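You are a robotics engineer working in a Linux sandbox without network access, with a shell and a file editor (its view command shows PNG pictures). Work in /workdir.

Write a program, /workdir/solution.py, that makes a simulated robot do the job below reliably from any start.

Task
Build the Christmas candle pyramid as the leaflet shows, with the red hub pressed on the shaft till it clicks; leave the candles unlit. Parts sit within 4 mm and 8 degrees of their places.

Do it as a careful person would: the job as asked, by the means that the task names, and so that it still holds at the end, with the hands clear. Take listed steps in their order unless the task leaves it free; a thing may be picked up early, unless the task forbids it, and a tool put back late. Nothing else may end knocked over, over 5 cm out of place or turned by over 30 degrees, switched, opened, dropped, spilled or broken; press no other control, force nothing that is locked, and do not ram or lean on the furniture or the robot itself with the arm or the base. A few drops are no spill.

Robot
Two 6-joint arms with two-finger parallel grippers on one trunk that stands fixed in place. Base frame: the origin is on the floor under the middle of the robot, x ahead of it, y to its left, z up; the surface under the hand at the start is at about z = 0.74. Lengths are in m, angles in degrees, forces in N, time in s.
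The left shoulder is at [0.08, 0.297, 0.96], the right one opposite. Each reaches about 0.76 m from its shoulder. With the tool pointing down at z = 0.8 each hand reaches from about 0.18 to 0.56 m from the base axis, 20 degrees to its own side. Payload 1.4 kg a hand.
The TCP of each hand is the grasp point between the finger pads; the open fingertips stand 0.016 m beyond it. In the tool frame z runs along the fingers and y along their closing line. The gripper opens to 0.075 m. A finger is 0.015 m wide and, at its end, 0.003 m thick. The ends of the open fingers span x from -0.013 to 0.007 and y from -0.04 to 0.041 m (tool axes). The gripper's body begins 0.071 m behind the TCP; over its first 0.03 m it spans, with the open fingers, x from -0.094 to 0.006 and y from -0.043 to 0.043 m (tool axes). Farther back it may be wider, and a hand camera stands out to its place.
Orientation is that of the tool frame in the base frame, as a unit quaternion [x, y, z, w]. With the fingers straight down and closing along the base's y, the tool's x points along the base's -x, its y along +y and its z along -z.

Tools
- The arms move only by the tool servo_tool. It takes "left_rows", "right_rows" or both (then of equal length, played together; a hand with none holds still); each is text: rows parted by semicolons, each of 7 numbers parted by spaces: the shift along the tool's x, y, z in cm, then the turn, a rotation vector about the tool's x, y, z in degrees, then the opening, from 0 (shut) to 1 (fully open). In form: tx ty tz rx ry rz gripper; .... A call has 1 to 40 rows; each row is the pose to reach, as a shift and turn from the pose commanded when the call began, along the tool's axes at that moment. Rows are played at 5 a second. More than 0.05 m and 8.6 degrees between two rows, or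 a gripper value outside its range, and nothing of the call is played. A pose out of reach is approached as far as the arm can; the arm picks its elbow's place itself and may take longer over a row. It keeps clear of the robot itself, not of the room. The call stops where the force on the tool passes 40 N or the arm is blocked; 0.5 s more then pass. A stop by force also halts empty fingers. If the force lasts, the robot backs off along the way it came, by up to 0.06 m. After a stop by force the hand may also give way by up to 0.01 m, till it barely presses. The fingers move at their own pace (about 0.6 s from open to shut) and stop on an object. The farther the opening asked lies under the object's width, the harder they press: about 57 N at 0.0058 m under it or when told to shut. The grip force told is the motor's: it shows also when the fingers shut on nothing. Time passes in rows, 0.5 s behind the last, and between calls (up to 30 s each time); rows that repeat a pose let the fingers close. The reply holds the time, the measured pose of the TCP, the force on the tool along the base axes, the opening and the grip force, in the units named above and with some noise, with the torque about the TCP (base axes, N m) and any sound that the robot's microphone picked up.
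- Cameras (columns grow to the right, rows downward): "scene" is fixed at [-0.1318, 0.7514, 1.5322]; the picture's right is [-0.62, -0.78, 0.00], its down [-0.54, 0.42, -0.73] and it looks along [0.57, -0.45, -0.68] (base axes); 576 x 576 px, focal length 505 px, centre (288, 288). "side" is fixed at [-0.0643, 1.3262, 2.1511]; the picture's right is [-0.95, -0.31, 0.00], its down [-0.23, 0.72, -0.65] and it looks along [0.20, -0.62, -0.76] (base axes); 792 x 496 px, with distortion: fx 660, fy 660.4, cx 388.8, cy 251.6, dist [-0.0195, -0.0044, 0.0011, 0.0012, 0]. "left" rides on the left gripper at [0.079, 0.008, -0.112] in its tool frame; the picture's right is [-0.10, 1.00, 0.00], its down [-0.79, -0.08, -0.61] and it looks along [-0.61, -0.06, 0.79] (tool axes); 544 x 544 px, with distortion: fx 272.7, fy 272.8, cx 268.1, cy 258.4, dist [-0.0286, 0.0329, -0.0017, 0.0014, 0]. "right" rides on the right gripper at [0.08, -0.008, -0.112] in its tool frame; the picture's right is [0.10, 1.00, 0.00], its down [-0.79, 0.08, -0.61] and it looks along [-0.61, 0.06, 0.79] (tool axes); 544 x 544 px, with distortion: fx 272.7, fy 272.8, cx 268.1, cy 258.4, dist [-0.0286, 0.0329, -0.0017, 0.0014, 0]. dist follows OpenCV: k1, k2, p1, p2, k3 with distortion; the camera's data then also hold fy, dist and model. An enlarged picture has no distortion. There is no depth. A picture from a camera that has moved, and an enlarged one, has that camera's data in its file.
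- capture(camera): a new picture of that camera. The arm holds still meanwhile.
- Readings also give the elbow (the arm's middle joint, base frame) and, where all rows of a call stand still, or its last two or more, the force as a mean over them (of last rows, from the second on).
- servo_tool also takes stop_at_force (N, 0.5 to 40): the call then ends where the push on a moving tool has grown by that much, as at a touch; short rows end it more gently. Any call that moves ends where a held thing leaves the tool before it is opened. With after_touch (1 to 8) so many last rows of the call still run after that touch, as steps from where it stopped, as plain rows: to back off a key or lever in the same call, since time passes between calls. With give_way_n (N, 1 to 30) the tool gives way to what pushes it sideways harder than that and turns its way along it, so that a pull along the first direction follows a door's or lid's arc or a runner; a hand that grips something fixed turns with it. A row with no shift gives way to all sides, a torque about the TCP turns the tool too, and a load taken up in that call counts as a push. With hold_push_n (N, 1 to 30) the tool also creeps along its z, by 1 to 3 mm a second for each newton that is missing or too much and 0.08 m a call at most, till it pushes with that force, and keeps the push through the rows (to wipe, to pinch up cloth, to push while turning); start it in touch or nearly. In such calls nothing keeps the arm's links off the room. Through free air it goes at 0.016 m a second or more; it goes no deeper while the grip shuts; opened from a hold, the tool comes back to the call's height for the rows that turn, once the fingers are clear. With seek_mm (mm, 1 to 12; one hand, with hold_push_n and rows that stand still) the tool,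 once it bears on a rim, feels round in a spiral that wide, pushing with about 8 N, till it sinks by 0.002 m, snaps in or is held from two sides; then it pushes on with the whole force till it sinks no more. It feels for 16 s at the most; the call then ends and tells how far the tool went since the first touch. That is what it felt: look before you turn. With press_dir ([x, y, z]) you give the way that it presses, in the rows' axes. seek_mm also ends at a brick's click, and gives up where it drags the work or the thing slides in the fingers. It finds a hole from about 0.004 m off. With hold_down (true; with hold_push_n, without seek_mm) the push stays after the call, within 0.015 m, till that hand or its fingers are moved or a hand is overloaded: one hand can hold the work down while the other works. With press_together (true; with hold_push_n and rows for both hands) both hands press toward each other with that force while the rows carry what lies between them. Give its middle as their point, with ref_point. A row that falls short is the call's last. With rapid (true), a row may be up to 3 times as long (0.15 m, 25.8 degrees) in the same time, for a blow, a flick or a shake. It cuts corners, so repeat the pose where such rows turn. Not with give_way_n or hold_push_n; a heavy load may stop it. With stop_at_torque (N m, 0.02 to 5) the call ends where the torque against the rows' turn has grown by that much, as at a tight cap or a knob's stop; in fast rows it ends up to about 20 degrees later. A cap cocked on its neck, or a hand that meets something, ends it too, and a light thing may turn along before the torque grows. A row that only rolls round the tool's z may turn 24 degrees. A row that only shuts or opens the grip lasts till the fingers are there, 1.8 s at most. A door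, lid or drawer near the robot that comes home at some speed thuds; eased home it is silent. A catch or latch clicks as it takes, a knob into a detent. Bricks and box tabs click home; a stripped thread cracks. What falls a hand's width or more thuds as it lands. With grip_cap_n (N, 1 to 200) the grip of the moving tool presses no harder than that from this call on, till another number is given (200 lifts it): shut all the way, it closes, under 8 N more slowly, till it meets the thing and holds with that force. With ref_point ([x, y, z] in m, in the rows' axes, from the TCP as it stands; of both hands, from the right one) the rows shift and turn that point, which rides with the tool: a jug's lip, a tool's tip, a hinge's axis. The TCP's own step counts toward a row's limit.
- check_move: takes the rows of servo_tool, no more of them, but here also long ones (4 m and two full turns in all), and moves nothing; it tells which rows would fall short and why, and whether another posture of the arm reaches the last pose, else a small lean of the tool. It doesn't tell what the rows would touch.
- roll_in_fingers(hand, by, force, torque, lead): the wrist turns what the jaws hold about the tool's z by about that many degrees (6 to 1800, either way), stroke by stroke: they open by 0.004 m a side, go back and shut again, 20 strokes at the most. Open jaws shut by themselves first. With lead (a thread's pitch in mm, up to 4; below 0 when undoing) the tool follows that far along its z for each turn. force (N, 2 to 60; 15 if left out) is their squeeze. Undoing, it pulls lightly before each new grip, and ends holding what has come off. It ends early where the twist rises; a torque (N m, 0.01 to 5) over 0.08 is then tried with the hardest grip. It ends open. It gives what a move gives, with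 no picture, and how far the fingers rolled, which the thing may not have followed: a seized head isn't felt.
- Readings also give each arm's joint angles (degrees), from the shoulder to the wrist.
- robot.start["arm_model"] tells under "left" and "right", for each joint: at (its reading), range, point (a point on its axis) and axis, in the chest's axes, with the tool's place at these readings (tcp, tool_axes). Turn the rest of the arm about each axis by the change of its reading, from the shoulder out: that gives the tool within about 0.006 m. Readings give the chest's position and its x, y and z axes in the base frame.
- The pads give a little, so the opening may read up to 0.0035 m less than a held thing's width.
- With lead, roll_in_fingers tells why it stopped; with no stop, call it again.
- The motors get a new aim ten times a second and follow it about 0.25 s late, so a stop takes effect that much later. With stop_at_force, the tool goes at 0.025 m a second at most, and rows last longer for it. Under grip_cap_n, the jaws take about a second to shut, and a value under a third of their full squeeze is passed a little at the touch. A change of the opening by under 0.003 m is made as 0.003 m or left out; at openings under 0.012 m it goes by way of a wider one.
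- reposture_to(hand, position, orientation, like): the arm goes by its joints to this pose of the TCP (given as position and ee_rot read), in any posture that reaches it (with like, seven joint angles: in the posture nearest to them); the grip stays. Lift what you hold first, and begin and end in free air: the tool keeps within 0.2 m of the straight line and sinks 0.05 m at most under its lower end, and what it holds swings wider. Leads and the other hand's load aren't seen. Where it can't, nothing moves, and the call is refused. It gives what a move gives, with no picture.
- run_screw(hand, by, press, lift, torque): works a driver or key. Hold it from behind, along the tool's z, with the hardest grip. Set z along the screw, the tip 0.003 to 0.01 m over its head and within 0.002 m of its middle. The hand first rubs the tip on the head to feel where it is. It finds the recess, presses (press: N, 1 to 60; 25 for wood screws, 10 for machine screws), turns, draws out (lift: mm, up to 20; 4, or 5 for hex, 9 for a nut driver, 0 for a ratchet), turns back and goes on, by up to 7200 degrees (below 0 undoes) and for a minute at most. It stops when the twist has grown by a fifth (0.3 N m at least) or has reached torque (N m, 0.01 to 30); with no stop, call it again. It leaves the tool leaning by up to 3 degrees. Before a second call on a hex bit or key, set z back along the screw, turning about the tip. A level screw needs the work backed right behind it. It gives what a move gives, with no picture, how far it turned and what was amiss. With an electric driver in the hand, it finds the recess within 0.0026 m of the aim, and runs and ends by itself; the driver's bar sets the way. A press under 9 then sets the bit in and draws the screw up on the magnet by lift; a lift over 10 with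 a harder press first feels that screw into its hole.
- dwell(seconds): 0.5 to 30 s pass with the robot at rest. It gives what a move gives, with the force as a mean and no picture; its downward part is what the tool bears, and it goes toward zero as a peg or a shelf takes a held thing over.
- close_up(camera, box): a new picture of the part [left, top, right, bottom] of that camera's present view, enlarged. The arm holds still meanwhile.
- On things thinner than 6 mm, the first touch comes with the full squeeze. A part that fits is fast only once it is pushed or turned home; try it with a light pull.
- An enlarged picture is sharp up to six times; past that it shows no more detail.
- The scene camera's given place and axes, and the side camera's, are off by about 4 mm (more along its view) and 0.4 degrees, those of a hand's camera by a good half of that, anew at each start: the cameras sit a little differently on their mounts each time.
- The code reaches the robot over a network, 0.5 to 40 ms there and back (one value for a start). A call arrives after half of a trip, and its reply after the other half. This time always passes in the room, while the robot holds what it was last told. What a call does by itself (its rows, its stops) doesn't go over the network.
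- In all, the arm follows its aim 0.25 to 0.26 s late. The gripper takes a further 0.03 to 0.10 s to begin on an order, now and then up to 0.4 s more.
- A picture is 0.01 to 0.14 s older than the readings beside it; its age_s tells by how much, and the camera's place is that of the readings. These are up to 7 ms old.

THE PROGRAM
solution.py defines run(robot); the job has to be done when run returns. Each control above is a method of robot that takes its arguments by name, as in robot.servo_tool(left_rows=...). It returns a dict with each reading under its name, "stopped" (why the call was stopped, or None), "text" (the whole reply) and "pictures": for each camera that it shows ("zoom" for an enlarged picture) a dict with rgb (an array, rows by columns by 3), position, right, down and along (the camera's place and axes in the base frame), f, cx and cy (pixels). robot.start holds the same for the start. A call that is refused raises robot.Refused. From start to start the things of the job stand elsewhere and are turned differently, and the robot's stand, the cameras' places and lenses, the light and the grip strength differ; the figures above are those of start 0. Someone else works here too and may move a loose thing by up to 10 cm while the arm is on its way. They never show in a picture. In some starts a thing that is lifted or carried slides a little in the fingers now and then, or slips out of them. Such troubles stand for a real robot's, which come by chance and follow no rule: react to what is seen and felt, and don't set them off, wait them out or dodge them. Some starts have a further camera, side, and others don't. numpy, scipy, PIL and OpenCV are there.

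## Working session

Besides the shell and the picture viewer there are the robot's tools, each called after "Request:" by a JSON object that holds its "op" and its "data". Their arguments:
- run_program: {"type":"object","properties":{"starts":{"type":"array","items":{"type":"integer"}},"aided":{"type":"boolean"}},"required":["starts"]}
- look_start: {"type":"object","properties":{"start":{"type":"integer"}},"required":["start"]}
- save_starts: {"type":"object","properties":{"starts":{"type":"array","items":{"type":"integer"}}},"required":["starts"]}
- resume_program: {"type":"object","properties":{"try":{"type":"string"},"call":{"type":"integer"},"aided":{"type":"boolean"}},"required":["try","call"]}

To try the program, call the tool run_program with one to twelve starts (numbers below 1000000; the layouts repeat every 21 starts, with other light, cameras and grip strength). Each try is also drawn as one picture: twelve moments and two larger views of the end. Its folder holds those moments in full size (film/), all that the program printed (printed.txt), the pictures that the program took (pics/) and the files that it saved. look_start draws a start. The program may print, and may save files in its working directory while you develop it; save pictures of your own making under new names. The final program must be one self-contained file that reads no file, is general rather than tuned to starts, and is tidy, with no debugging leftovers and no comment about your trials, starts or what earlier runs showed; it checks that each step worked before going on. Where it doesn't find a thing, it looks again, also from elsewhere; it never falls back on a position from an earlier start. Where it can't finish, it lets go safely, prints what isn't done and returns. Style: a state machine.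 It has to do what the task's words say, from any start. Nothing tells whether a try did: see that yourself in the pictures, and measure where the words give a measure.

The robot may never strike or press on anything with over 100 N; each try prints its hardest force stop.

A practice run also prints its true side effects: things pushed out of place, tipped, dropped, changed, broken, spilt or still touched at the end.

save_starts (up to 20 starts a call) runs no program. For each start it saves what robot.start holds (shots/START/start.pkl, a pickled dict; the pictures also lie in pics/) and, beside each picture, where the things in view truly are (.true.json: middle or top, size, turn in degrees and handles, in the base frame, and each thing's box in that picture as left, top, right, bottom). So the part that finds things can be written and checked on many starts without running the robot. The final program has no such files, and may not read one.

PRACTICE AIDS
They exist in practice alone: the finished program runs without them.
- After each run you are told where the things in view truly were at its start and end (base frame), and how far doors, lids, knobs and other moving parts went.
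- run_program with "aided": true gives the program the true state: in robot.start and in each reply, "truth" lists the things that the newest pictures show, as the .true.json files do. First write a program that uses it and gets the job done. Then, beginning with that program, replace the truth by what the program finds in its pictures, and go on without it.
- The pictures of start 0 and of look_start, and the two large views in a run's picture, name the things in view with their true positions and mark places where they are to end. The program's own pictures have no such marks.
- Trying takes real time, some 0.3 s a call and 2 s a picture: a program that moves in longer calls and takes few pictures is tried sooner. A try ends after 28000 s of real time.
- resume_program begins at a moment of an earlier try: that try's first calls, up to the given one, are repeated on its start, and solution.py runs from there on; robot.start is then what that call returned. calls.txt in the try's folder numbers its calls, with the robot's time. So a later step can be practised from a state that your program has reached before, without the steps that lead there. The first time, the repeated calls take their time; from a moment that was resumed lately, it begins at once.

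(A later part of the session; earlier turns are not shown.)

Request:
{"op": "run_program", "data": {"starts": [15,20,12,0,2,17]}}

```text
start 15: the program ran to its end; ended at 120 s after 84 calls; force stops 0; side effects: none; picture: runs/029_start15/film.png
truly, at the start (base frame, m): eight-sided pyramid base middle [0.52, 0.11, 0.758], turned -90.0 degrees; white turntable middle [0.565, -0.209, 0.84], turned -90.0 degrees; wooden snowman middle [0.294, 0.174, 0.769], turned -13.0 degrees; wooden fir tree middle [0.295, 0.273, 0.773], turned 72.0 degrees; wooden fir tree middle [0.288, 0.105, 0.752], turned -132.0 degrees; turned pillar middle [0.432, -0.028, 0.819], turned -90.0 degrees; turned pillar middle [0.432, -0.074, 0.819], turned -90.0 degrees; turned pillar middle [0.432, -0.12, 0.819], turned -90.0 degrees; turned pillar middle [0.432, -0.166, 0.819], turned -90.0 degrees; top cross middle [0.565, -0.082, 0.761], turned -90.0 degrees; fan paddle middle [0.36, 0.464, 0.765], turned 48.0 degrees; fan paddle middle [0.432, 0.355, 0.771], turned -90.0 degrees; fan paddle middle [0.432, 0.28, 0.771], turned -90.0 degrees; fan paddle middle [0.568, 0.43, 0.771], turned -90.0 degrees; fan paddle middle [0.568, 0.355, 0.771], turned -90.0 degrees; fan paddle middle [0.589, 0.285, 0.767], turned -71.0 degrees
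truly, at the end (base frame, m): eight-sided pyramid base middle [0.535, 0.116, 0.758], turned -35.0 degrees; white turntable middle [0.565, -0.209, 0.84], turned -90.0 degrees; wooden snowman middle [0.294, 0.174, 0.769], turned -13.0 degrees; wooden fir tree middle [0.295, 0.273, 0.773], turned 72.0 degrees; wooden fir tree middle [0.288, 0.105, 0.752], turned -132.0 degrees; turned pillar middle [0.432, -0.028, 0.819], turned -90.0 degrees; turned pillar middle [0.432, -0.074, 0.819], turned -90.0 degrees; turned pillar middle [0.432, -0.12, 0.819], turned -90.0 degrees; turned pillar middle [0.432, -0.166, 0.819], turned -90.0 degrees; top cross middle [0.565, -0.082, 0.761], turned -90.0 degrees; fan paddle middle [0.36, 0.465, 0.765], turned 48.0 degrees; fan paddle middle [0.432, 0.355, 0.771], turned -90.0 degrees; fan paddle middle [0.432, 0.28, 0.771], turned -90.0 degrees; fan paddle middle [0.568, 0.43, 0.771], turned -90.0 degrees; fan paddle middle [0.568, 0.355, 0.771], turned -90.0 degrees; fan paddle middle [0.589, 0.285, 0.767], turned -71.0 degrees
seated 0 troubles 0 calls 84

start 20: the program ran to its end; ended at 119 s after 84 calls; force stops 0; side effects: none; picture: runs/029_start20/film.png
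truly, at the start (base frame, m): eight-sided pyramid base middle [0.573, 0.155, 0.758], turned -91.0 degrees; white turntable middle [0.612, -0.164, 0.84], turned -91.0 degrees; wooden snowman middle [0.462, 0.282, 0.761], turned -77.0 degrees; wooden fir tree middle [0.377, 0.285, 0.782], turned -80.0 degrees; wooden fir tree middle [0.372, 0.069, 0.782], turned -95.0 degrees; turned pillar middle [0.482, 0.019, 0.819], turned -91.0 degrees; turned pillar middle [0.482, -0.027, 0.819], turned -91.0 degrees; turned pillar middle [0.481, -0.073, 0.819], turned -91.0 degrees; turned pillar middle [0.48, -0.119, 0.819], turned -91.0 degrees; top cross middle [0.614, -0.037, 0.761], turned -91.0 degrees; fan paddle middle [0.491, 0.477, 0.771], turned -91.0 degrees; fan paddle middle [0.489, 0.402, 0.771], turned -91.0 degrees; fan paddle middle [0.488, 0.327, 0.771], turned -91.0 degrees; fan paddle middle [0.627, 0.474, 0.771], turned -91.0 degrees; fan paddle middle [0.37, 0.449, 0.753], turned 151.0 degrees; fan paddle middle [0.624, 0.324, 0.771], turned -91.0 degrees
truly, at the end (base frame, m): eight-sided pyramid base middle [0.591, 0.167, 0.758], turned -35.0 degrees; white turntable middle [0.612, -0.164, 0.84], turned -91.0 degrees; wooden snowman middle [0.462, 0.282, 0.761], turned -77.0 degrees; wooden fir tree middle [0.377, 0.285, 0.782], turned -80.0 degrees; wooden fir tree middle [0.372, 0.069, 0.782], turned -95.0 degrees; turned pillar middle [0.482, 0.019, 0.819], turned -91.0 degrees; turned pillar middle [0.482, -0.027, 0.819], turned -91.0 degrees; turned pillar middle [0.481, -0.073, 0.819], turned -91.0 degrees; turned pillar middle [0.48, -0.119, 0.819], turned -91.0 degrees; top cross middle [0.614, -0.037, 0.761], turned -91.0 degrees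; fan paddle middle [0.491, 0.477, 0.771], turned -91.0 degrees; fan paddle middle [0.489, 0.402, 0.771], turned -91.0 degrees; fan paddle middle [0.488, 0.327, 0.771], turned -91.0 degrees; fan paddle middle [0.627, 0.474, 0.771], turned -91.0 degrees; fan paddle middle [0.37, 0.449, 0.753], turned 151.0 degrees; fan paddle middle [0.624, 0.324, 0.771], turned -91.0 degrees
seated 0 troubles 0 calls 84

start 12: the program crashed; ended at 121 s after 88 calls; force stops 0; side effects: none; picture: runs/029_start12/film.png
truly, at the start (base frame, m): eight-sided pyramid base middle [0.52, 0.16, 0.758], turned -90.0 degrees; white turntable middle [0.565, -0.159, 0.84], turned -90.0 degrees; wooden snowman middle [0.358, 0.216, 0.781], turned -90.0 degrees; wooden fir tree middle [0.292, 0.22, 0.773], turned 0.0 degrees; wooden fir tree middle [0.363, -0.082, 0.782], turned -168.0 degrees; turned pillar middle [0.432, 0.022, 0.819], turned -90.0 degrees; turned pillar middle [0.432, -0.024, 0.819], turned -90.0 degrees; turned pillar middle [0.432, -0.07, 0.819], turned -90.0 degrees; turned pillar middle [0.432, -0.116, 0.819], turned -90.0 degrees; top cross middle [0.565, -0.032, 0.761], turned -90.0 degrees; fan paddle middle [0.433, 0.48, 0.771], turned -90.0 degrees; fan paddle middle [0.466, 0.383, 0.756], turned -164.0 degrees; fan paddle middle [0.298, 0.334, 0.756], turned 9.0 degrees; fan paddle middle [0.588, 0.497, 0.766], turned 109.0 degrees; fan paddle middle [0.569, 0.405, 0.771], turned -90.0 degrees; fan paddle middle [0.569, 0.33, 0.771], turned -90.0 degrees
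truly, at the end (base frame, m): eight-sided pyramid base middle [0.52, 0.16, 0.758], turned -90.0 degrees; white turntable middle [0.565, -0.159, 0.84], turned -90.0 degrees; wooden snowman middle [0.358, 0.216, 0.781], turned -90.0 degrees; wooden fir tree middle [0.292, 0.22, 0.773], turned 0.0 degrees; wooden fir tree middle [0.363, -0.082, 0.782], turned -168.0 degrees; turned pillar middle [0.432, 0.022, 0.819], turned -90.0 degrees; turned pillar middle [0.432, -0.024, 0.819], turned -90.0 degrees; turned pillar middle [0.432, -0.07, 0.819], turned -90.0 degrees; turned pillar middle [0.432, -0.116, 0.819], turned -90.0 degrees; top cross middle [0.565, -0.032, 0.761], turned -90.0 degrees; fan paddle middle [0.433, 0.48, 0.771], turned -90.0 degrees; fan paddle middle [0.466, 0.383, 0.756], turned -164.0 degrees; fan paddle middle [0.298, 0.334, 0.756], turned 9.0 degrees; fan paddle middle [0.588, 0.497, 0.766], turned 109.0 degrees; fan paddle middle [0.569, 0.405, 0.771], turned -90.0 degrees; fan paddle middle [0.569, 0.33, 0.771], turned -90.0 degrees
Traceback (most recent call last):
  File "solution.py", line 2422, in run
    try: job.run(job.choose if RESUME else None)
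         ~~~~~~~^^^^^^^^^^^^^^^^^^^^^^^^^^^^^^^^
  File "solution.py", line 2479, in run2
    if 140<abs(y)<185: return exp_drag(job)
                              ~~~~~~~~^^^^^
  File "solution.py", line 2468, in exp_drag
    H.close_on(c,Grip(arm,G,.014,.03,1,0)); base_look(job,[arm],'start')
    ~~~~~~~~~~^^^^^^^^^^^^^^^^^^^^^^^^^^^^
  File "solution.py", line 2052, in close_on
    self.sight([arm], [thing], 0.5, (4, 2, 1.2))
    ~~~~~~~~~~^^^^^^^^^^^^^^^^^^^^^^^^^^^^^^^^^^
  File "solution.py", line 2034, in sight
    raise Lost(thing)
<run_path>.Lost: <<run_path>.Thing object at 0x7f71504f3390>

start 0: the program ran to its end; ended at 357 s after 339 calls; force stops 0; side effects: pyramid hub is still touched; picture: runs/029_start0/film.png
truly, at the start (base frame, m): eight-sided pyramid base middle [0.52, 0.21, 0.758], turned -90.0 degrees; white turntable middle [0.565, -0.109, 0.84], turned -90.0 degrees; wooden snowman middle [0.294, 0.41, 0.769], turned 92.0 degrees; wooden fir tree middle [0.34, 0.473, 0.782], turned 13.0 degrees; wooden fir tree middle [0.314, 0.17, 0.782], turned 150.0 degrees; turned pillar middle [0.432, 0.072, 0.819], turned -90.0 degrees; turned pillar middle [0.432, 0.026, 0.819], turned -90.0 degrees; turned pillar middle [0.432, -0.02, 0.819], turned -90.0 degrees; turned pillar middle [0.432, -0.066, 0.819], turned -90.0 degrees; top cross middle [0.565, 0.018, 0.761], turned -90.0 degrees; fan paddle middle [0.433, 0.53, 0.771], turned -90.0 degrees; fan paddle middle [0.354, 0.597, 0.749], turned -87.0 degrees; fan paddle middle [0.454, 0.395, 0.756], turned -12.0 degrees; fan paddle middle [0.569, 0.53, 0.771], turned -90.0 degrees; fan paddle middle [0.569, 0.455, 0.771], turned -90.0 degrees; fan paddle middle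 [0.569, 0.38, 0.771], turned -90.0 degrees
truly, at the end (base frame, m): eight-sided pyramid base middle [0.52, 0.21, 0.758], turned -90.0 degrees; white turntable middle [0.52, 0.21, 0.845], turned -40.0 degrees; wooden snowman middle [0.294, 0.41, 0.769], turned 92.0 degrees; wooden fir tree middle [0.34, 0.473, 0.782], turned 13.0 degrees; wooden fir tree middle [0.314, 0.17, 0.782], turned 150.0 degrees; turned pillar middle [0.468, 0.262, 0.824], turned -97.0 degrees; turned pillar middle [0.572, 0.158, 0.824], turned -95.0 degrees; turned pillar middle [0.468, 0.157, 0.824], turned -81.0 degrees; turned pillar middle [0.572, 0.262, 0.824], turned -69.0 degrees; top cross middle [0.52, 0.21, 0.894], turned -90.0 degrees; fan paddle middle [0.433, 0.53, 0.771], turned -90.0 degrees; fan paddle middle [0.354, 0.597, 0.749], turned -87.0 degrees; fan paddle middle [0.454, 0.395, 0.756], turned -12.0 degrees; fan paddle middle [0.569, 0.53, 0.771], turned -90.0 degrees; fan paddle middle [0.569, 0.455, 0.771], turned -90.0 degrees; fan paddle middle [0.569, 0.38, 0.771], turned -90.0 degrees
seated 6 troubles 1 calls 339

start 2: the program ran to its end; ended at 272 s after 254 calls; force stops 0; side effects: none; picture: runs/029_start2/film.png
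truly, at the start (base frame, m): eight-sided pyramid base middle [0.526, 0.065, 0.758], turned -89.0 degrees; white turntable middle [0.579, -0.253, 0.84], turned -89.0 degrees; wooden snowman middle [0.289, 0.277, 0.769], turned -111.0 degrees; wooden fir tree middle [0.362, 0.116, 0.785], turned -22.0 degrees; wooden fir tree middle [0.326, 0.004, 0.782], turned -3.0 degrees; turned pillar middle [0.441, -0.076, 0.819], turned -89.0 degrees; turned pillar middle [0.442, -0.122, 0.819], turned -89.0 degrees; turned pillar middle [0.444, -0.168, 0.819], turned -89.0 degrees; turned pillar middle [0.445, -0.214, 0.819], turned -89.0 degrees; top cross middle [0.576, -0.126, 0.761], turned -89.0 degrees; fan paddle middle [0.384, 0.391, 0.771], turned -48.0 degrees; fan paddle middle [0.432, 0.307, 0.771], turned -89.0 degrees; fan paddle middle [0.434, 0.232, 0.771], turned -89.0 degrees; fan paddle middle [0.566, 0.386, 0.771], turned -89.0 degrees; fan paddle middle [0.568, 0.311, 0.771], turned -89.0 degrees; fan paddle middle [0.57, 0.236, 0.771], turned -89.0 degrees
truly, at the end (base frame, m): eight-sided pyramid base middle [0.526, 0.065, 0.758], turned -89.0 degrees; white turntable middle [0.526, 0.064, 0.845], turned -78.0 degrees; wooden snowman middle [0.289, 0.277, 0.769], turned -111.0 degrees; wooden fir tree middle [0.362, 0.116, 0.785], turned -22.0 degrees; wooden fir tree middle [0.326, 0.004, 0.782], turned -3.0 degrees; turned pillar middle [0.576, 0.118, 0.824], turned -64.0 degrees; turned pillar middle [0.579, 0.014, 0.824], turned -92.0 degrees; turned pillar middle [0.475, 0.011, 0.824], turned -56.0 degrees; turned pillar middle [0.472, 0.115, 0.824], turned -68.0 degrees; top cross middle [0.574, -0.127, 0.761], turned -91.0 degrees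; fan paddle middle [0.384, 0.391, 0.771], turned -48.0 degrees; fan paddle middle [0.432, 0.307, 0.771], turned -89.0 degrees; fan paddle middle [0.434, 0.232, 0.771], turned -89.0 degrees; fan paddle middle [0.566, 0.386, 0.771], turned -89.0 degrees; fan paddle middle [0.568, 0.311, 0.771], turned -89.0 degrees; fan paddle middle [0.57, 0.236, 0.771], turned -89.0 degrees
seated 5 troubles 1 calls 254

start 17: the program ran to its end; ended at 368 s after 404 calls; force stops 0; side effects: pyramid hub is still touched; picture: runs/029_start17/film.png
truly, at the start (base frame, m): eight-sided pyramid base middle [0.47, 0.06, 0.758], turned -90.0 degrees; white turntable middle [0.515, -0.259, 0.84], turned -90.0 degrees; wooden snowman middle [0.238, 0.16, 0.769], turned 105.0 degrees; wooden fir tree middle [0.279, 0.412, 0.782], turned 91.0 degrees; wooden fir tree middle [0.248, 0.069, 0.773], turned 178.0 degrees; turned pillar middle [0.382, -0.078, 0.819], turned -90.0 degrees; turned pillar middle [0.382, -0.124, 0.819], turned -90.0 degrees; turned pillar middle [0.382, -0.17, 0.819], turned -90.0 degrees; turned pillar middle [0.382, -0.216, 0.819], turned -90.0 degrees; top cross middle [0.515, -0.132, 0.761], turned -90.0 degrees; fan paddle middle [0.383, 0.38, 0.771], turned -90.0 degrees; fan paddle middle [0.383, 0.305, 0.771], turned -90.0 degrees; fan paddle middle [0.383, 0.23, 0.771], turned -90.0 degrees; fan paddle middle [0.535, 0.392, 0.767], turned -56.0 degrees; fan paddle middle [0.519, 0.305, 0.771], turned -90.0 degrees; fan paddle middle [0.542, 0.201, 0.756], turned -87.0 degrees
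truly, at the end (base frame, m): eight-sided pyramid base middle [0.47, 0.06, 0.758], turned -90.0 degrees; white turntable middle [0.471, 0.061, 0.845], turned -70.0 degrees; wooden snowman middle [0.238, 0.16, 0.769], turned 105.0 degrees; wooden fir tree middle [0.248, 0.069, 0.773], turned 178.0 degrees; turned pillar middle [0.522, 0.113, 0.825], turned -70.0 degrees; turned pillar middle [0.418, 0.112, 0.825], turned -49.0 degrees; turned pillar middle [0.522, 0.008, 0.825], turned -84.0 degrees; turned pillar middle [0.418, 0.009, 0.825], turned -86.0 degrees; top cross middle [0.471, 0.061, 0.894], turned -90.0 degrees; fan paddle middle [0.383, 0.38, 0.771], turned -90.0 degrees; fan paddle middle [0.383, 0.305, 0.771], turned -90.0 degrees; fan paddle middle [0.383, 0.23, 0.771], turned -90.0 degrees; fan paddle middle [0.535, 0.392, 0.767], turned -56.0 degrees; fan paddle middle [0.519, 0.305, 0.771], turned -90.0 degrees; fan paddle middle [0.542, 0.201, 0.756], turned -87.0 degrees; small red candle middle [0.308, 0.005, 0.786], turned -90.0 degrees
seated 6 troubles 1 calls 404
```

```bash
cd /workdir && cat src/a_geo.py src/c_parts.py src/f_arm.py
```

```text
import collections
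import contextlib
import functools
import itertools
import math
import operator
import time

import cv2
import numpy as np
import scipy.fft
from scipy.spatial.transform import Rotation

cv2.setNumThreads(1)

# ---------------------------------------------------------------------------------------------
# Geometry. Poses are 4x4 matrices, lengths are in metres, angles in radians.
# ---------------------------------------------------------------------------------------------

MM = 0.001
DEG = math.pi / 180
EX, EY, EZ = np.eye(3)


def vec(*values):
    return np.array(values, float)


def norm(v):
    return np.linalg.norm(v, axis=-1)


def unit(v):
    return v / np.maximum(norm(v), 1e-12)[..., None]


def wrap(angle, period=2 * math.pi):
    return (angle + period / 2) % period - period / 2


def rot(rotvec):
    return cv2.Rodrigues(np.asarray(rotvec, float))[0]


def rotvec(matrix):
    return Rotation.from_matrix(matrix).as_rotvec()


def rot_about(axis, angle):
    """Rotation matrices about the x, y or z axis (0, 1, 2), for any array of angles."""
    angle = np.asarray(angle, float)
    i, j = (axis + 1) % 3, (axis + 2) % 3
    out = np.zeros(angle.shape + (3, 3))
    out[..., axis, axis] = 1
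    out[..., i, i] = out[..., j, j] = np.cos(angle)
    out[..., j, i] = np.sin(angle)
    out[..., i, j] = -np.sin(angle)
    return out


def rx(angle):
    return rot_about(0, angle)


def ry(angle):
    return rot_about(1, angle)


def rz(angle):
    return rot_about(2, angle)


def rot_between(a, b):
    """The shortest rotation that takes the unit vector a to the unit vector b."""
    axis = np.cross(a, b)
    if norm(axis) < 1e-9 and a @ b < 0:
        axis = np.cross(a, EX if abs(a[0]) < 0.9 else EY) * 1e-9
    return rot(unit(axis) * math.atan2(norm(axis), a @ b))


def pose(position=(0, 0, 0), rotation=None):
    position = np.asarray(position, float)
    rotation = np.eye(3) if rotation is None else rotation
    out = np.zeros(np.broadcast_shapes(position.shape[:-1], rotation.shape[:-2]) + (4, 4))
    out[..., :3, :3] = rotation
    out[..., :3, 3] = position
    out[..., 3, 3] = 1
    return out


def inv(T):
    back = np.swapaxes(T[..., :3, :3], -1, -2)
    return pose(-(back @ T[..., :3, 3:])[..., 0], back)


def apply(T, points):
    """Points (n, 3) or one point, carried by one pose or by an array of poses."""
    points = np.asarray(points, float)
    if points.ndim == 1:
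        return T[..., :3, :3] @ points + T[..., :3, 3]
    return points @ np.swapaxes(T[..., :3, :3], -1, -2) + T[..., None, :3, 3]


def shifted(T, shift):
    out = np.array(T)
    out[..., :3, 3] += shift
    return out


def turned(T, rotation, centre):
    return pose(centre - rotation @ centre, rotation) @ T


def nudged(T, step):
    """The pose shifted by step[:3] and turned about its own origin by step[3:], in the outer axes."""
    return pose(T[:3, 3] + step[:3], rot(step[3:]) @ T[:3, :3])


def gap(A, B):
    """The step that takes pose A to pose B."""
    return np.concatenate([B[:3, 3] - A[:3, 3], rotvec(B[:3, :3] @ A[:3, :3].T)])


def yaw_of(T):
    return math.atan2(T[1, 0] - T[0, 1], T[0, 0] + T[1, 1])


def polar(radius, angle, z=0.0):
    return vec(radius * math.cos(angle), radius * math.sin(angle), z)


# ---------------------------------------------------------------------------------------------
# Arm kinematics. The six angles are swing, shoulder, elbow, wrist pitch, wrist yaw and roll,
# all zero with the upper arm upright, the forearm ahead and the fingers pointing down.
# ---------------------------------------------------------------------------------------------

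SHOULDER_AHEAD = 0.02
UPPER_ARM = 0.264
FOREARM = vec(0.245, 0, 0.06)
WRIST_DROP = 0.074
WRIST_TO_TCP = vec(0.044, 0, 0.1663)
FINGERS_DOWN = np.diag([-1.0, 1.0, -1.0])
JOINT_LOW = vec(-148, -88, -88, -178, -88, -118) * DEG
JOINT_HIGH = vec(148, 118, 85, -2, 88, 118) * DEG


def arm_frames(root, q):
    """The joints' places (..., 6, 3), their axes (..., 6, 3) and the tool's pose."""
    q = np.asarray(q, float)
    swing = rz(q[..., 0])
    upper = swing @ ry(q[..., 1])
    fore = upper @ ry(q[..., 2])
    pitch = fore @ ry(q[..., 3])
    yaw = pitch @ rx(q[..., 4])
    tool = yaw @ rz(q[..., 5]) @ FINGERS_DOWN
    shoulder = root + swing[..., 0] * SHOULDER_AHEAD
    elbow = shoulder + upper[..., 2] * UPPER_ARM
    knuckle = elbow + fore @ FOREARM
    wrist = knuckle - pitch[..., 2] * WRIST_DROP
    points = np.stack([root + 0 * wrist, shoulder, elbow, knuckle, wrist, wrist], -2)
    axes = np.stack([swing[..., 2]] + [swing[..., 1]] * 3 + [pitch[..., 0], yaw[..., 2]], -2)
    return points, axes, pose(wrist + tool @ WRIST_TO_TCP, tool)


def arm_angles(root, T):
    """Joint angles for tool poses, and the room left to the nearest limit (below 0: out of reach)."""
    wrist = T[..., :3, 3] - T[..., :3, :3] @ WRIST_TO_TCP - root
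    swing = np.arctan2(wrist[..., 1], wrist[..., 0])
    M = rz(-swing) @ T[..., :3, :3] @ FINGERS_DOWN
    pitch = np.arctan2(M[..., 0, 2], M[..., 2, 2])
    yaw = -np.arcsin(np.clip(M[..., 1, 2], -1, 1))
    roll = np.arctan2(M[..., 1, 0], M[..., 1, 1])
    ahead = norm(wrist[..., :2]) - SHOULDER_AHEAD + WRIST_DROP * np.sin(pitch)
    up = wrist[..., 2] + WRIST_DROP * np.cos(pitch)
    fore = norm(FOREARM)
    cosine = (ahead ** 2 + up ** 2 - UPPER_ARM ** 2 - fore ** 2) / (2 * UPPER_ARM * fore)
    bend = np.arccos(np.clip(cosine, -1, 1))
    shoulder = np.arctan2(ahead, up) - np.arctan2(fore * np.sin(bend), UPPER_ARM + fore * np.cos(bend))
    elbow = bend - math.atan2(FOREARM[0], FOREARM[2])
    q = np.stack([swing, shoulder, elbow, wrap(pitch - shoulder - elbow + math.pi / 2) - math.pi / 2,
                  yaw, roll], -1)
    room = np.minimum(q - JOINT_LOW, JOINT_HIGH - q).min(-1)
    return q, np.minimum(room, (0.97 - cosine) * 2)


def tool_axes(heading, lean, spin=0.0):
    """Fingers down with the camera behind, leaned toward the heading and spun about their own axis."""
    return rz(heading) @ ry(-np.asarray(lean)) @ rz(spin) @ FINGERS_DOWN


# ---------------------------------------------------------------------------------------------
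# The kit. The world frame is the tray's: origin on its top, x away from the robot, y to the left.
# ---------------------------------------------------------------------------------------------

TABLE_EDGE = -265 * MM
D = dict(tx0=-212, tx1=129.6, ty0=-380, ty1=380, tz=9,
         prx=-88, prw=14, pry0=-290, pry1=-124, prz=12,
         crx=-162, crw=14, cry0=-215, cry1=-39, crz=12,
         frx=-162, frw=16, fry0=-16, fry1=128, frz=10, fh=3.5,
         ax0=-153, ax1=-127.4, ay0=153, ay1=337, az=20, sx=-140.1, sl=6.1, sw=3.9, rx=-93.1, rw=2.8, rz=19.8, step=136,
         bh=18, ba=102.7, bp=73.5, bpr=4.6, bc=85, bcr=7.4, bcb=15, b0=4.2, b0b=8,
         ch=9, cw=10.7, cl=85.2, cr=5, cb=5.5, cc=17, cc2=13.7, cz=11.5, cH=24, c0=4.9,
         dr=55.9, dz0=13.9, dz1=23.05, dh=35, dhr=3.4, sr=3.9, sz=163.8, tr=2.5,
         hr=28.7, hh=19, hs0=13.2, hs1=24.8, hsw=3.7, kr=7.2, kz=37,
         px0=-5.1, pl=56.7, pw=5, pz0=13, pz1=23.7, pt=5.1, ptw=3.1, pa=30.5, pbz=18.3, pk=1.0,
         ph=[(52.3, 9), (96, 21.8), (99.5, 21.4), (102.4, 19.4), (106.8, 12.8), (110.7, 4.7)])


def tray_shape():
    d = D
    s = Shape(2.5, 4.5).box(d['tx0'], d['tx1'], d['ty0'], d['ty1'], -d['tz'], 0, TRAY, foot=False)
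    s.box(d['prx'] - d['prw'], d['prx'] + d['prw'], d['pry0'], d['pry1'], 0, d['prz'], TRAY)
    s.box(d['crx'] - d['crw'], d['crx'] + d['crw'], d['cry0'], d['cry1'], 0, d['crz'], TRAY)
    s.box(d['frx'] - d['frw'], d['frx'] + d['frw'], d['fry0'], d['fry1'], 0, d['frz'], TRAY)
    for y in (0, 56, 112):
        s.disc((d['frx'], y), d['fh'], d['frz'], HOLE, TRAY)
    for x in (0, d['step']):
        s.box(x + d['ax0'], x + d['ax1'], d['ay0'], d['ay1'], 0, d['az'], TRAY)
        s.box(x + d['rx'] - d['rw'], x + d['rx'] + d['rw'], d['ay0'], d['ay1'], 0, d['rz'], TRAY)
        for y in (170, 245, 320):
            s.mark(rectangle(x + d['sx'] - d['sl'], x + d['sx'] + d['sl'], y - d['sw'], y + d['sw']), d['az'], HOLE, TRAY)
    return s.done()


def base_shape():
    d = D
    s = Shape(1.5, 5).prism(ring(d['ba'] / math.cos(math.pi / 8), 8, math.pi / 8), 0, d['bh'], TEAK)
    for centre in ring(d['bp'], 4, math.pi / 4):
        s.disc(centre, d['bpr'], d['bh'], HOLE, TEAK)
    for centre in ring(d['bc'], 4):
        s.disc(centre, d['bcr'], d['bh'], HOLE, BRASS).disc(centre, d['bcb'], d['bh'], BRASS, TEAK)
    return s.disc((0, 0), d['b0'], d['bh'], HOLE, BRASS).disc((0, 0), d['b0b'], d['bh'], BRASS, TEAK).done(4)


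def cross_shape():
    d = D
    s = Shape()
    for k in range(2):
        s.prism(rectangle(-d['cl'], d['cl'], -d['cw'], d['cw'], d['cb']), 0, d['ch'], TEAK,
                pose(rotation=rz((k + 0.5) * math.pi / 2)))
    for centre in ring(d['bp'], 4, math.pi / 4):
        s.disc(centre, d['cr'], d['ch'], HOLE, TEAK)
    s.lathe([(d['cc'], 0), (d['cc'], d['ch']), (d['cc2'], d['cz']), (d['cc2'], d['cH'] - 1.5), (d['cc2'] - 1.5, d['cH'])], TEAK)
    return s.disc((0, 0), d['c0'], d['cH'], HOLE, TEAK).done(4)


def turntable_shape():
    d = D
    s = Shape().lathe([(d['dr'], d['dz0']), (d['dr'], d['dz1'])], WHITE, creases=(1,))
    s.lathe([(2.5, 0), (3.7, 2), (3.7, d['dz0'])], PINE)
    s.lathe([(4, d['dz1']), (4, 163), (3, 164), (2.5, 164), (2.5, 177.6), (1.3, 180)], PINE)
    for centre in ring(d['dh'], 3, math.pi):
        s.disc(centre, d['dhr'], d['dz1'], HOLE, WHITE)
    return s.done(3)


def hub_shape():
    d = D
    s = Shape().lathe([(d['hr'], 0), (d['hr'], d['hh'])], RED, creases=(1,))
    s.lathe([(d['kr'], d['hh']), (d['kr'], d['kz'] - 3), (d['kr'] - 3, d['kz'])], RED)
    for k in range(6):
        s.mark(rectangle(d['hs0'], d['hs1'], -d['hsw'], d['hsw']) @ rz(k * math.pi / 3)[:2, :2].T, d['hh'], HOLE, RED)
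    return s.done(6)


def pillar_shape():
    half = [(8, 10), (8, 24.3), (5.6, 28.5), (7.6, 33.3), (5.6, 38.5), (7.5, 48.5)]
    return Shape().lathe([(2.6, 0), (4, 1.8), (4, 10)] + half + [(r, 136 - z) for r, z in half[::-1]]
                         + [(4, 126), (4, 135), (2.5, 137)], PINE).done()


def candle_shape():
    return Shape().lathe([(5.8, 0), (7, 1.5), (7, 66), (1.3, 74)], RED).done()


def tree_shape():
    s = Shape().lathe([(1.8, 0), (3, 1.2), (3, 7), (9, 7), (9, 10), (4.5, 10), (4.5, 15)], PINE)
    return s.lathe([(15, 15), (15, 23.6), (10.5, 28), (12, 28), (12, 36.7), (7.7, 41), (9, 41), (9, 49.7), (5, 54),
                    (6, 54), (0.7, 67)], GREEN).done()


def snowman_shape():
    """It faces along x."""
    s = Shape().lathe([(1.8, 0), (3, 1.2), (3, 7)], PINE)
    s.lathe([(8.6, 7), (11.9, 10.8), (13.7, 15), (14, 19.2), (13.2, 23.5), (11, 27.7), (8.6, 30.2)], WHITE)
    s.lathe([(9.2, 30.2), (9.2, 32.6)], RED).lathe([(8, 32.6), (9.5, 35.4), (10, 38.4), (9.4, 41.7), (7.6, 45)], WHITE)
    for radius, angle, z in ((14.6, 0, 19), (13.5, 0, 24.5), (10, 21, 42), (10, -21, 42)):
        s.spot(polar(radius, angle * DEG, z), HOLE)
    for radius in (11, 12, 13, 14):
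        s.spot(vec(radius, 0, 38.5), ORANGE)
    return s.lathe([(11, 45), (11, 47.4), (7, 47.4), (7, 59)], BLACK).done()


def paddle_shape():
    """Origin at the middle of the tenon's end; x along the stem, z up."""
    d = D
    s = Shape()
    along = pose((0, 0, 0), vec((0, 0, 1), (1, 0, 0), (0, 1, 0)))
    s.prism(rectangle(-d['pw'], d['pw'], d['pz0'], d['pz1'], 0.7), d['px0'], d['pl'], PINE, along, sharp=False)
    s.box(-d['pt'], d['pt'], -d['ptw'], d['ptw'], 0, d['pz0'], PINE, sharp=False)
    half = np.array(d['ph'], float)
    s.prism(np.vstack([half * (1, -1), half[::-1]]), -d['pk'], d['pk'], PINE, pose((0, 0, d['pbz']), rx(d['pa'] * DEG)), sharp=False)
    return s.done()


def finger_shape(side):
    """The finger on the tool's +y or -y side, measured from its pad."""
    s = Shape(1.5)
    cuts = [with_z(rectangle(back, 6, *sorted((side * inner, side * outer))), z) for z, back, inner, outer in
            ((14.5, -6.4, 0, 2.7), (-12, -30, 0.9, 7.1), (-50, -64, 2.7, 23.2), (-63.5, -97, 2.7, 24.5))]
    for upper, lower in zip(cuts, cuts[1:]):
        s.loft(lower, upper, BLACK, sharp=False, foot=False, lid=upper is cuts[0])
    s.box(-97, 7, *sorted((side * -8, side * 25)), -72, -63.5)
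    return s.done()


def palm_shape():
    """The gripper's body and motor."""
    s = Shape(grain=7).box(-95, 7, -44, 44, -92, -64).box(-95, -70, -16, 16, -112, -92)
    return s.prism(ring(30, 12, 0, (-44, 0)), -196, -92).done()


def camera_shape():
    """The hand camera on its stalk, in the tool's axes but from the lens."""
    s = Shape().box(-98, 0, -6, 6, -18, -6)
    return s.box(-12, 12, -14, 14, -26, -3, frame=pose(rotation=ry(-38 * DEG))).done()


# ---------------------------------------------------------------------------------------------
# An arm. Its readings are off by some millimetres and degrees, so a Kalman filter learns from
# the hand camera where it stands, and each joint's offset, sag and play.
# ---------------------------------------------------------------------------------------------

FULL_OPENING = 75 * MM
KIT_GUESS = vec(0.53, 0.11, 0.749)
STAND, OFFSET, SAG, PLAY, STRAY, DRIFT = (slice(a, b) for a, b in
                                          ((0, 6), (6, 12), (12, 18), (18, 24), (24, 30), (30, 33)))
ARM_DOUBT = np.concatenate([vec(20, 20, 6) * MM, vec(0.6, 0.8, 2.5) * DEG, vec(0.5, 1.5, 1.5, 2.5, 2.5, 2.5) * DEG,
                            vec(0, 0.15, 0.2, 0.8, 1.0, 0.5) * DEG, vec(0.07, 0.02, 0.02, 0.04, 0.06, 0.06) * DEG,
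                            vec(0.06, 0.05, 0.08, 0.12, 0.15, 0.15) * DEG, vec(0.6, 0.6, 0.6) * MM])
SLACK = vec(0.13, 0.1, 0.1, 0.1, 0.1, 0.1) * DEG
STIFFNESS = vec(120, 120, 120, 11, 11, 11)
FRICTION_LAG = vec(0.03, 0.03, 0.1, 0.25, 0.18, 0.18) * DEG
LINK_RADII = vec(42, 45, 48, 42, 40, 40, 40, 46, 41) * MM


class Blocked(Exception):
    """A move ended before its goal."""


class NoWay(Blocked):
    """A move was not begun, as it would not have been safe."""


def link_balls(root, q):
    """Centres of the balls of LINK_RADII that cover the arm from its shoulder to its wrist."""
    points, axes, _ = arm_frames(root, q)
    shoulder, elbow, knuckle, wrist = (points[..., k, :] for k in (1, 2, 3, 4))
    fore = rz(q[..., 0]) @ ry(q[..., 1] + q[..., 2])
    return np.stack([(shoulder + elbow) / 2, (shoulder + 3 * elbow) / 4, elbow]
                    + [elbow + fore @ (FOREARM * (share, 0, 0.95)) for share in (0.2, 0.4, 0.6, 0.8)]
                    + [knuckle, wrist + axes[..., 4, :] * 0.068], -2)


class Arm:
    def __init__(self, robot, side):
        self.robot, self.side = robot, side
        self.root = vec(0.06, 0.3 if side == 'left' else -0.3, 0.96)
        self.anchor = pose(self.root - KIT_GUESS)
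        self.state, self.covariance = np.zeros(len(ARM_DOUBT)), np.diag(ARM_DOUBT ** 2)
        self.state[PLAY][0] = SLACK[0]
        self.command = self.read_pose(robot.start)
        self.reading = arm_angles(self.root, self.command)[0]
        self.play = np.zeros(6)
        self.mount = inv(self.command) @ camera_pose(robot.start['pictures'][side])
        self.lens = robot.start['pictures'][side]
        self.hand = Frame(pose(), None, palm_shape())
        self.camera = Frame(self.mount, self.hand)
        self.stalk = Frame(pose(self.mount[:3, 3]), self.hand, camera_shape())
        self.fingers = [Frame(pose(), self.hand, finger_shape(sign)) for sign in (1, -1)]
        for frame in self.solids():
            frame.blur = 1.5 * MM
        self.grip, self.held, self.gain, self.strain, self.droop = 1.0, None, None, 0.0, np.zeros(3)
        self.take_in(robot.start)

    def solids(self):
        return [self.hand, self.stalk] + self.fingers

    def load(self):
        return self.held and (self.held.shape, self.held.local)

    def read_pose(self, reply):
        return pose(reply[self.side + '_position'], Rotation.from_quat(reply[self.side + '_ee_rot']).as_matrix())

    # ----- from readings to the world and back

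    def footing(self, state=None):
        state = self.state if state is None else state
        return shifted(nudged(self.anchor, state[STAND]), state[DRIFT])

    @property
    def stand(self):
        """The robot's base frame."""
        return self.footing() @ pose(-self.root)

    def errors(self, q, play, state):
        points, axes, T = arm_frames(np.zeros(3), q)
        weights = ((points[..., 2, :], 4, 1), (points[..., 3, :], 7, 2), (apply(T, (-0.035, 0, -0.11)), 9, 5))
        torque = sum((np.cross(at[..., None, :] - points, -EZ * weight) * axes).sum(-1) * (np.arange(6) <= last)
                     for at, weight, last in weights)
        return state[OFFSET] + state[STRAY] + state[SAG] * torque - state[PLAY] * play

    def true_pose(self, state):
        q = self.reading + self.errors(self.reading, self.play, state)
        return self.footing(state) @ arm_frames(np.zeros(3), q)[2]

    def angles(self, T):
        """The true joint angles for hand poses, and the room that is left to the joints' limits."""
        q, room = arm_angles(np.zeros(3), inv(self.footing()) @ T)
        told = q - self.state[OFFSET]
        return q, np.minimum(room, np.minimum(told - JOINT_LOW, JOINT_HIGH - told).min(-1))

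    def pose_at(self, q):
        return self.footing() @ arm_frames(np.zeros(3), q)[2]

    def balls_at(self, q):
        return apply(self.footing(), link_balls(np.zeros(3), q))

    @property
    def q(self):
        return self.angles(self.hand.T)[0]

    def moved_to(self, reading):
        step = reading - self.reading
        self.reading, self.play = reading, np.clip(self.play + step / SLACK, -1, 1)
        keep = np.ones(len(self.state))
        keep[STRAY] = np.exp(-np.abs(step) / (4 * DEG) - norm(step) / (40 * DEG))
        keep[DRIFT] = math.exp(-norm(step) / (25 * DEG))
        self.state = self.state * keep
        self.covariance = self.covariance * np.outer(keep, keep) + np.diag((1 - keep ** 2) * ARM_DOUBT ** 2)
        self.hand.local = self.true_pose(self.state)

    def take_in(self, reply):
        self.moved_to(arm_angles(self.root, self.read_pose(reply))[0])
        self.width = reply[self.side + '_gripper_width']
        self.force = self.stand[:3, :3] @ reply[self.side + '_contact_force']
        for finger, sign in zip(self.fingers, (1, -1)):
            finger.local = pose((0, sign * self.width / 2, 0))

    def doubt(self):
        """The covariance of the hand's pose. Under strain the arm bends by more than it reads."""
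        self.expected = self.true_pose(self.state)
        self.slopes = np.column_stack([gap(self.expected, self.true_pose(self.state + step)) / 1e-5
                                       for step in np.eye(len(self.state)) * 1e-5])
        self.before = self.slopes @ self.covariance @ self.slopes.T + spread(0.15, 0.03) + spread(3, 0.6) * self.strain ** 2
        return self.before

    def learn(self, covariance):
        """Takes in a fit that began with doubt() and has left the hand with this covariance."""
        gain = self.covariance @ self.slopes.T @ np.linalg.inv(self.before)
        self.state = self.state + gain @ gap(self.expected, self.hand.local)
        self.covariance = self.covariance - gain @ (self.before - covariance) @ gain.T

    # ----- moving

    def send(self, readings, **options):
        """Plays poses, given as the joint readings that they should bring, in calls of 40 rows."""
        poses = arm_frames(self.root, np.array(readings))[2]
        for first in range(0, len(poses), 40):
            part = poses[first:first + 40]
            steps = inv(self.command) @ part
            rows = np.column_stack([steps[:, :3, 3] * 100, rotvec(steps[:, :3, :3]) / DEG, np.full(len(steps), self.grip)])
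            text = ';'.join(' '.join('%.4f' % value for value in row) for row in rows)
            reply = self.robot.servo_tool(**{self.side + '_rows': text}, **options)
            self.command = self.read_pose(reply) if reply['stopped'] else part[-1]
            self.take_in(reply)
            if reply['stopped']:
                raise Blocked(reply['stopped'])
        return reply

    def aim(self):
        return arm_angles(self.root, self.command)[0]

    def lead(self, q, force):
        """How far the joints have to be told beyond a posture for the hand to push with a force there."""
        points, axes, T = arm_frames(np.zeros(3), q)
        return (axes * np.cross(T[:3, 3] - points, self.footing()[:3, :3].T @ force)).sum(1) / STIFFNESS

    def follow(self, waypoints, speeds, force=np.zeros(3), **options):
        """Goes through true joint angles, each at its speed in metres a row, leading the friction."""
        readings, last, play = [self.aim()], self.q, self.play
        for q, speed in zip(waypoints, np.broadcast_to(speeds, len(waypoints))):
            play = np.clip(play + (q - last) / SLACK, -1, 1)
            self.due = q - self.errors(q, play, self.state)
            goal = self.due + FRICTION_LAG * play + self.lead(q, force)
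            start, last = readings[-1], q
            for count in range(1, 400):
                stretch = start + (goal - start) * np.linspace(0, 1, count + 1)[:, None]
                poses = arm_frames(self.root, stretch)[2]
                steps = inv(poses[:-1]) @ poses[1:]
                if max(norm(steps[:, :3, 3]).max() / speed, norm(rotvec(steps[:, :3, :3])).max() / (7.5 * DEG)) <= 1:
                    break
            readings += list(stretch[1:])
        return self.send(readings[1:], **options)

    def shortfall(self):
        """By its own readings, how far the hand has stopped from where it was last sent."""
        now, due = self.pose_at(np.array([self.reading, self.due]))
        return due[:3, 3] - now[:3, 3]

    def line(self, T, start=None):
        """Joint angles along the straight way to a pose."""
        start = self.hand.T if start is None else start
        step = gap(start, T)
        count = 1 + int(max(norm(step[:3]) / (20 * MM), norm(step[3:]) / (7 * DEG)))
        q, room = self.angles(np.array([nudged(start, step * (k + 1) / count) for k in range(count)]))
        if room.min() < -0.03:
            raise NoWay('out of reach')
        return q

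    def glide(self, T, speed=12 * MM, **options):
        return self.follow(self.line(T), speed, **options)

    def creep(self, poses, push=0.0):
        """Goes slowly through poses that lie close together, allowing for the droop, and pushes down."""
        q, room = self.angles(shifted(np.array(poses), self.droop))
        if room.min() < -0.03:
            raise NoWay('out of reach')
        return self.follow(q, 4 * MM, -EZ * push)

    def hover(self, T):
        """Creeps to a pose in free air and learns how far the soft joints let the hand droop there."""
        self.creep(self.pose_at(self.line(T)))
        self.droop = self.droop + 0.45 * (self.shortfall() - self.droop)

        self.grip = float(np.clip(opening / FULL_OPENING, 0, 1))
        return self.send([self.aim()] * 2)

    # ----- pictures

    def snap(self, spot=None, radius=None):
        """A picture from the hand, or an enlarged one of what lies within radius of a spot."""
        if spot is None:
            picture = self.robot.capture(camera=self.side)['pictures'][self.side]
        else:
            whole = View(self.lens, self.camera)
            pixel, depth = whole.pixels(spot)
            half = int(np.clip(radius * whole.focal[0] / depth, whole.size[0] / 12 + 1, whole.size.min() / 2 - 1))
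            left, top = (int(v) for v in np.clip(whole.distorted(pixel) - half, 0, whole.size - 2 * half))
            box = [left, top, left + 2 * half, top + 2 * half]
            picture = self.robot.close_up(camera=self.side, box=box)['pictures']['zoom']
        self.moved_to(arm_angles(self.root, camera_pose(picture) @ inv(self.mount))[0])
        return View(picture, self.camera, self.gain)
```

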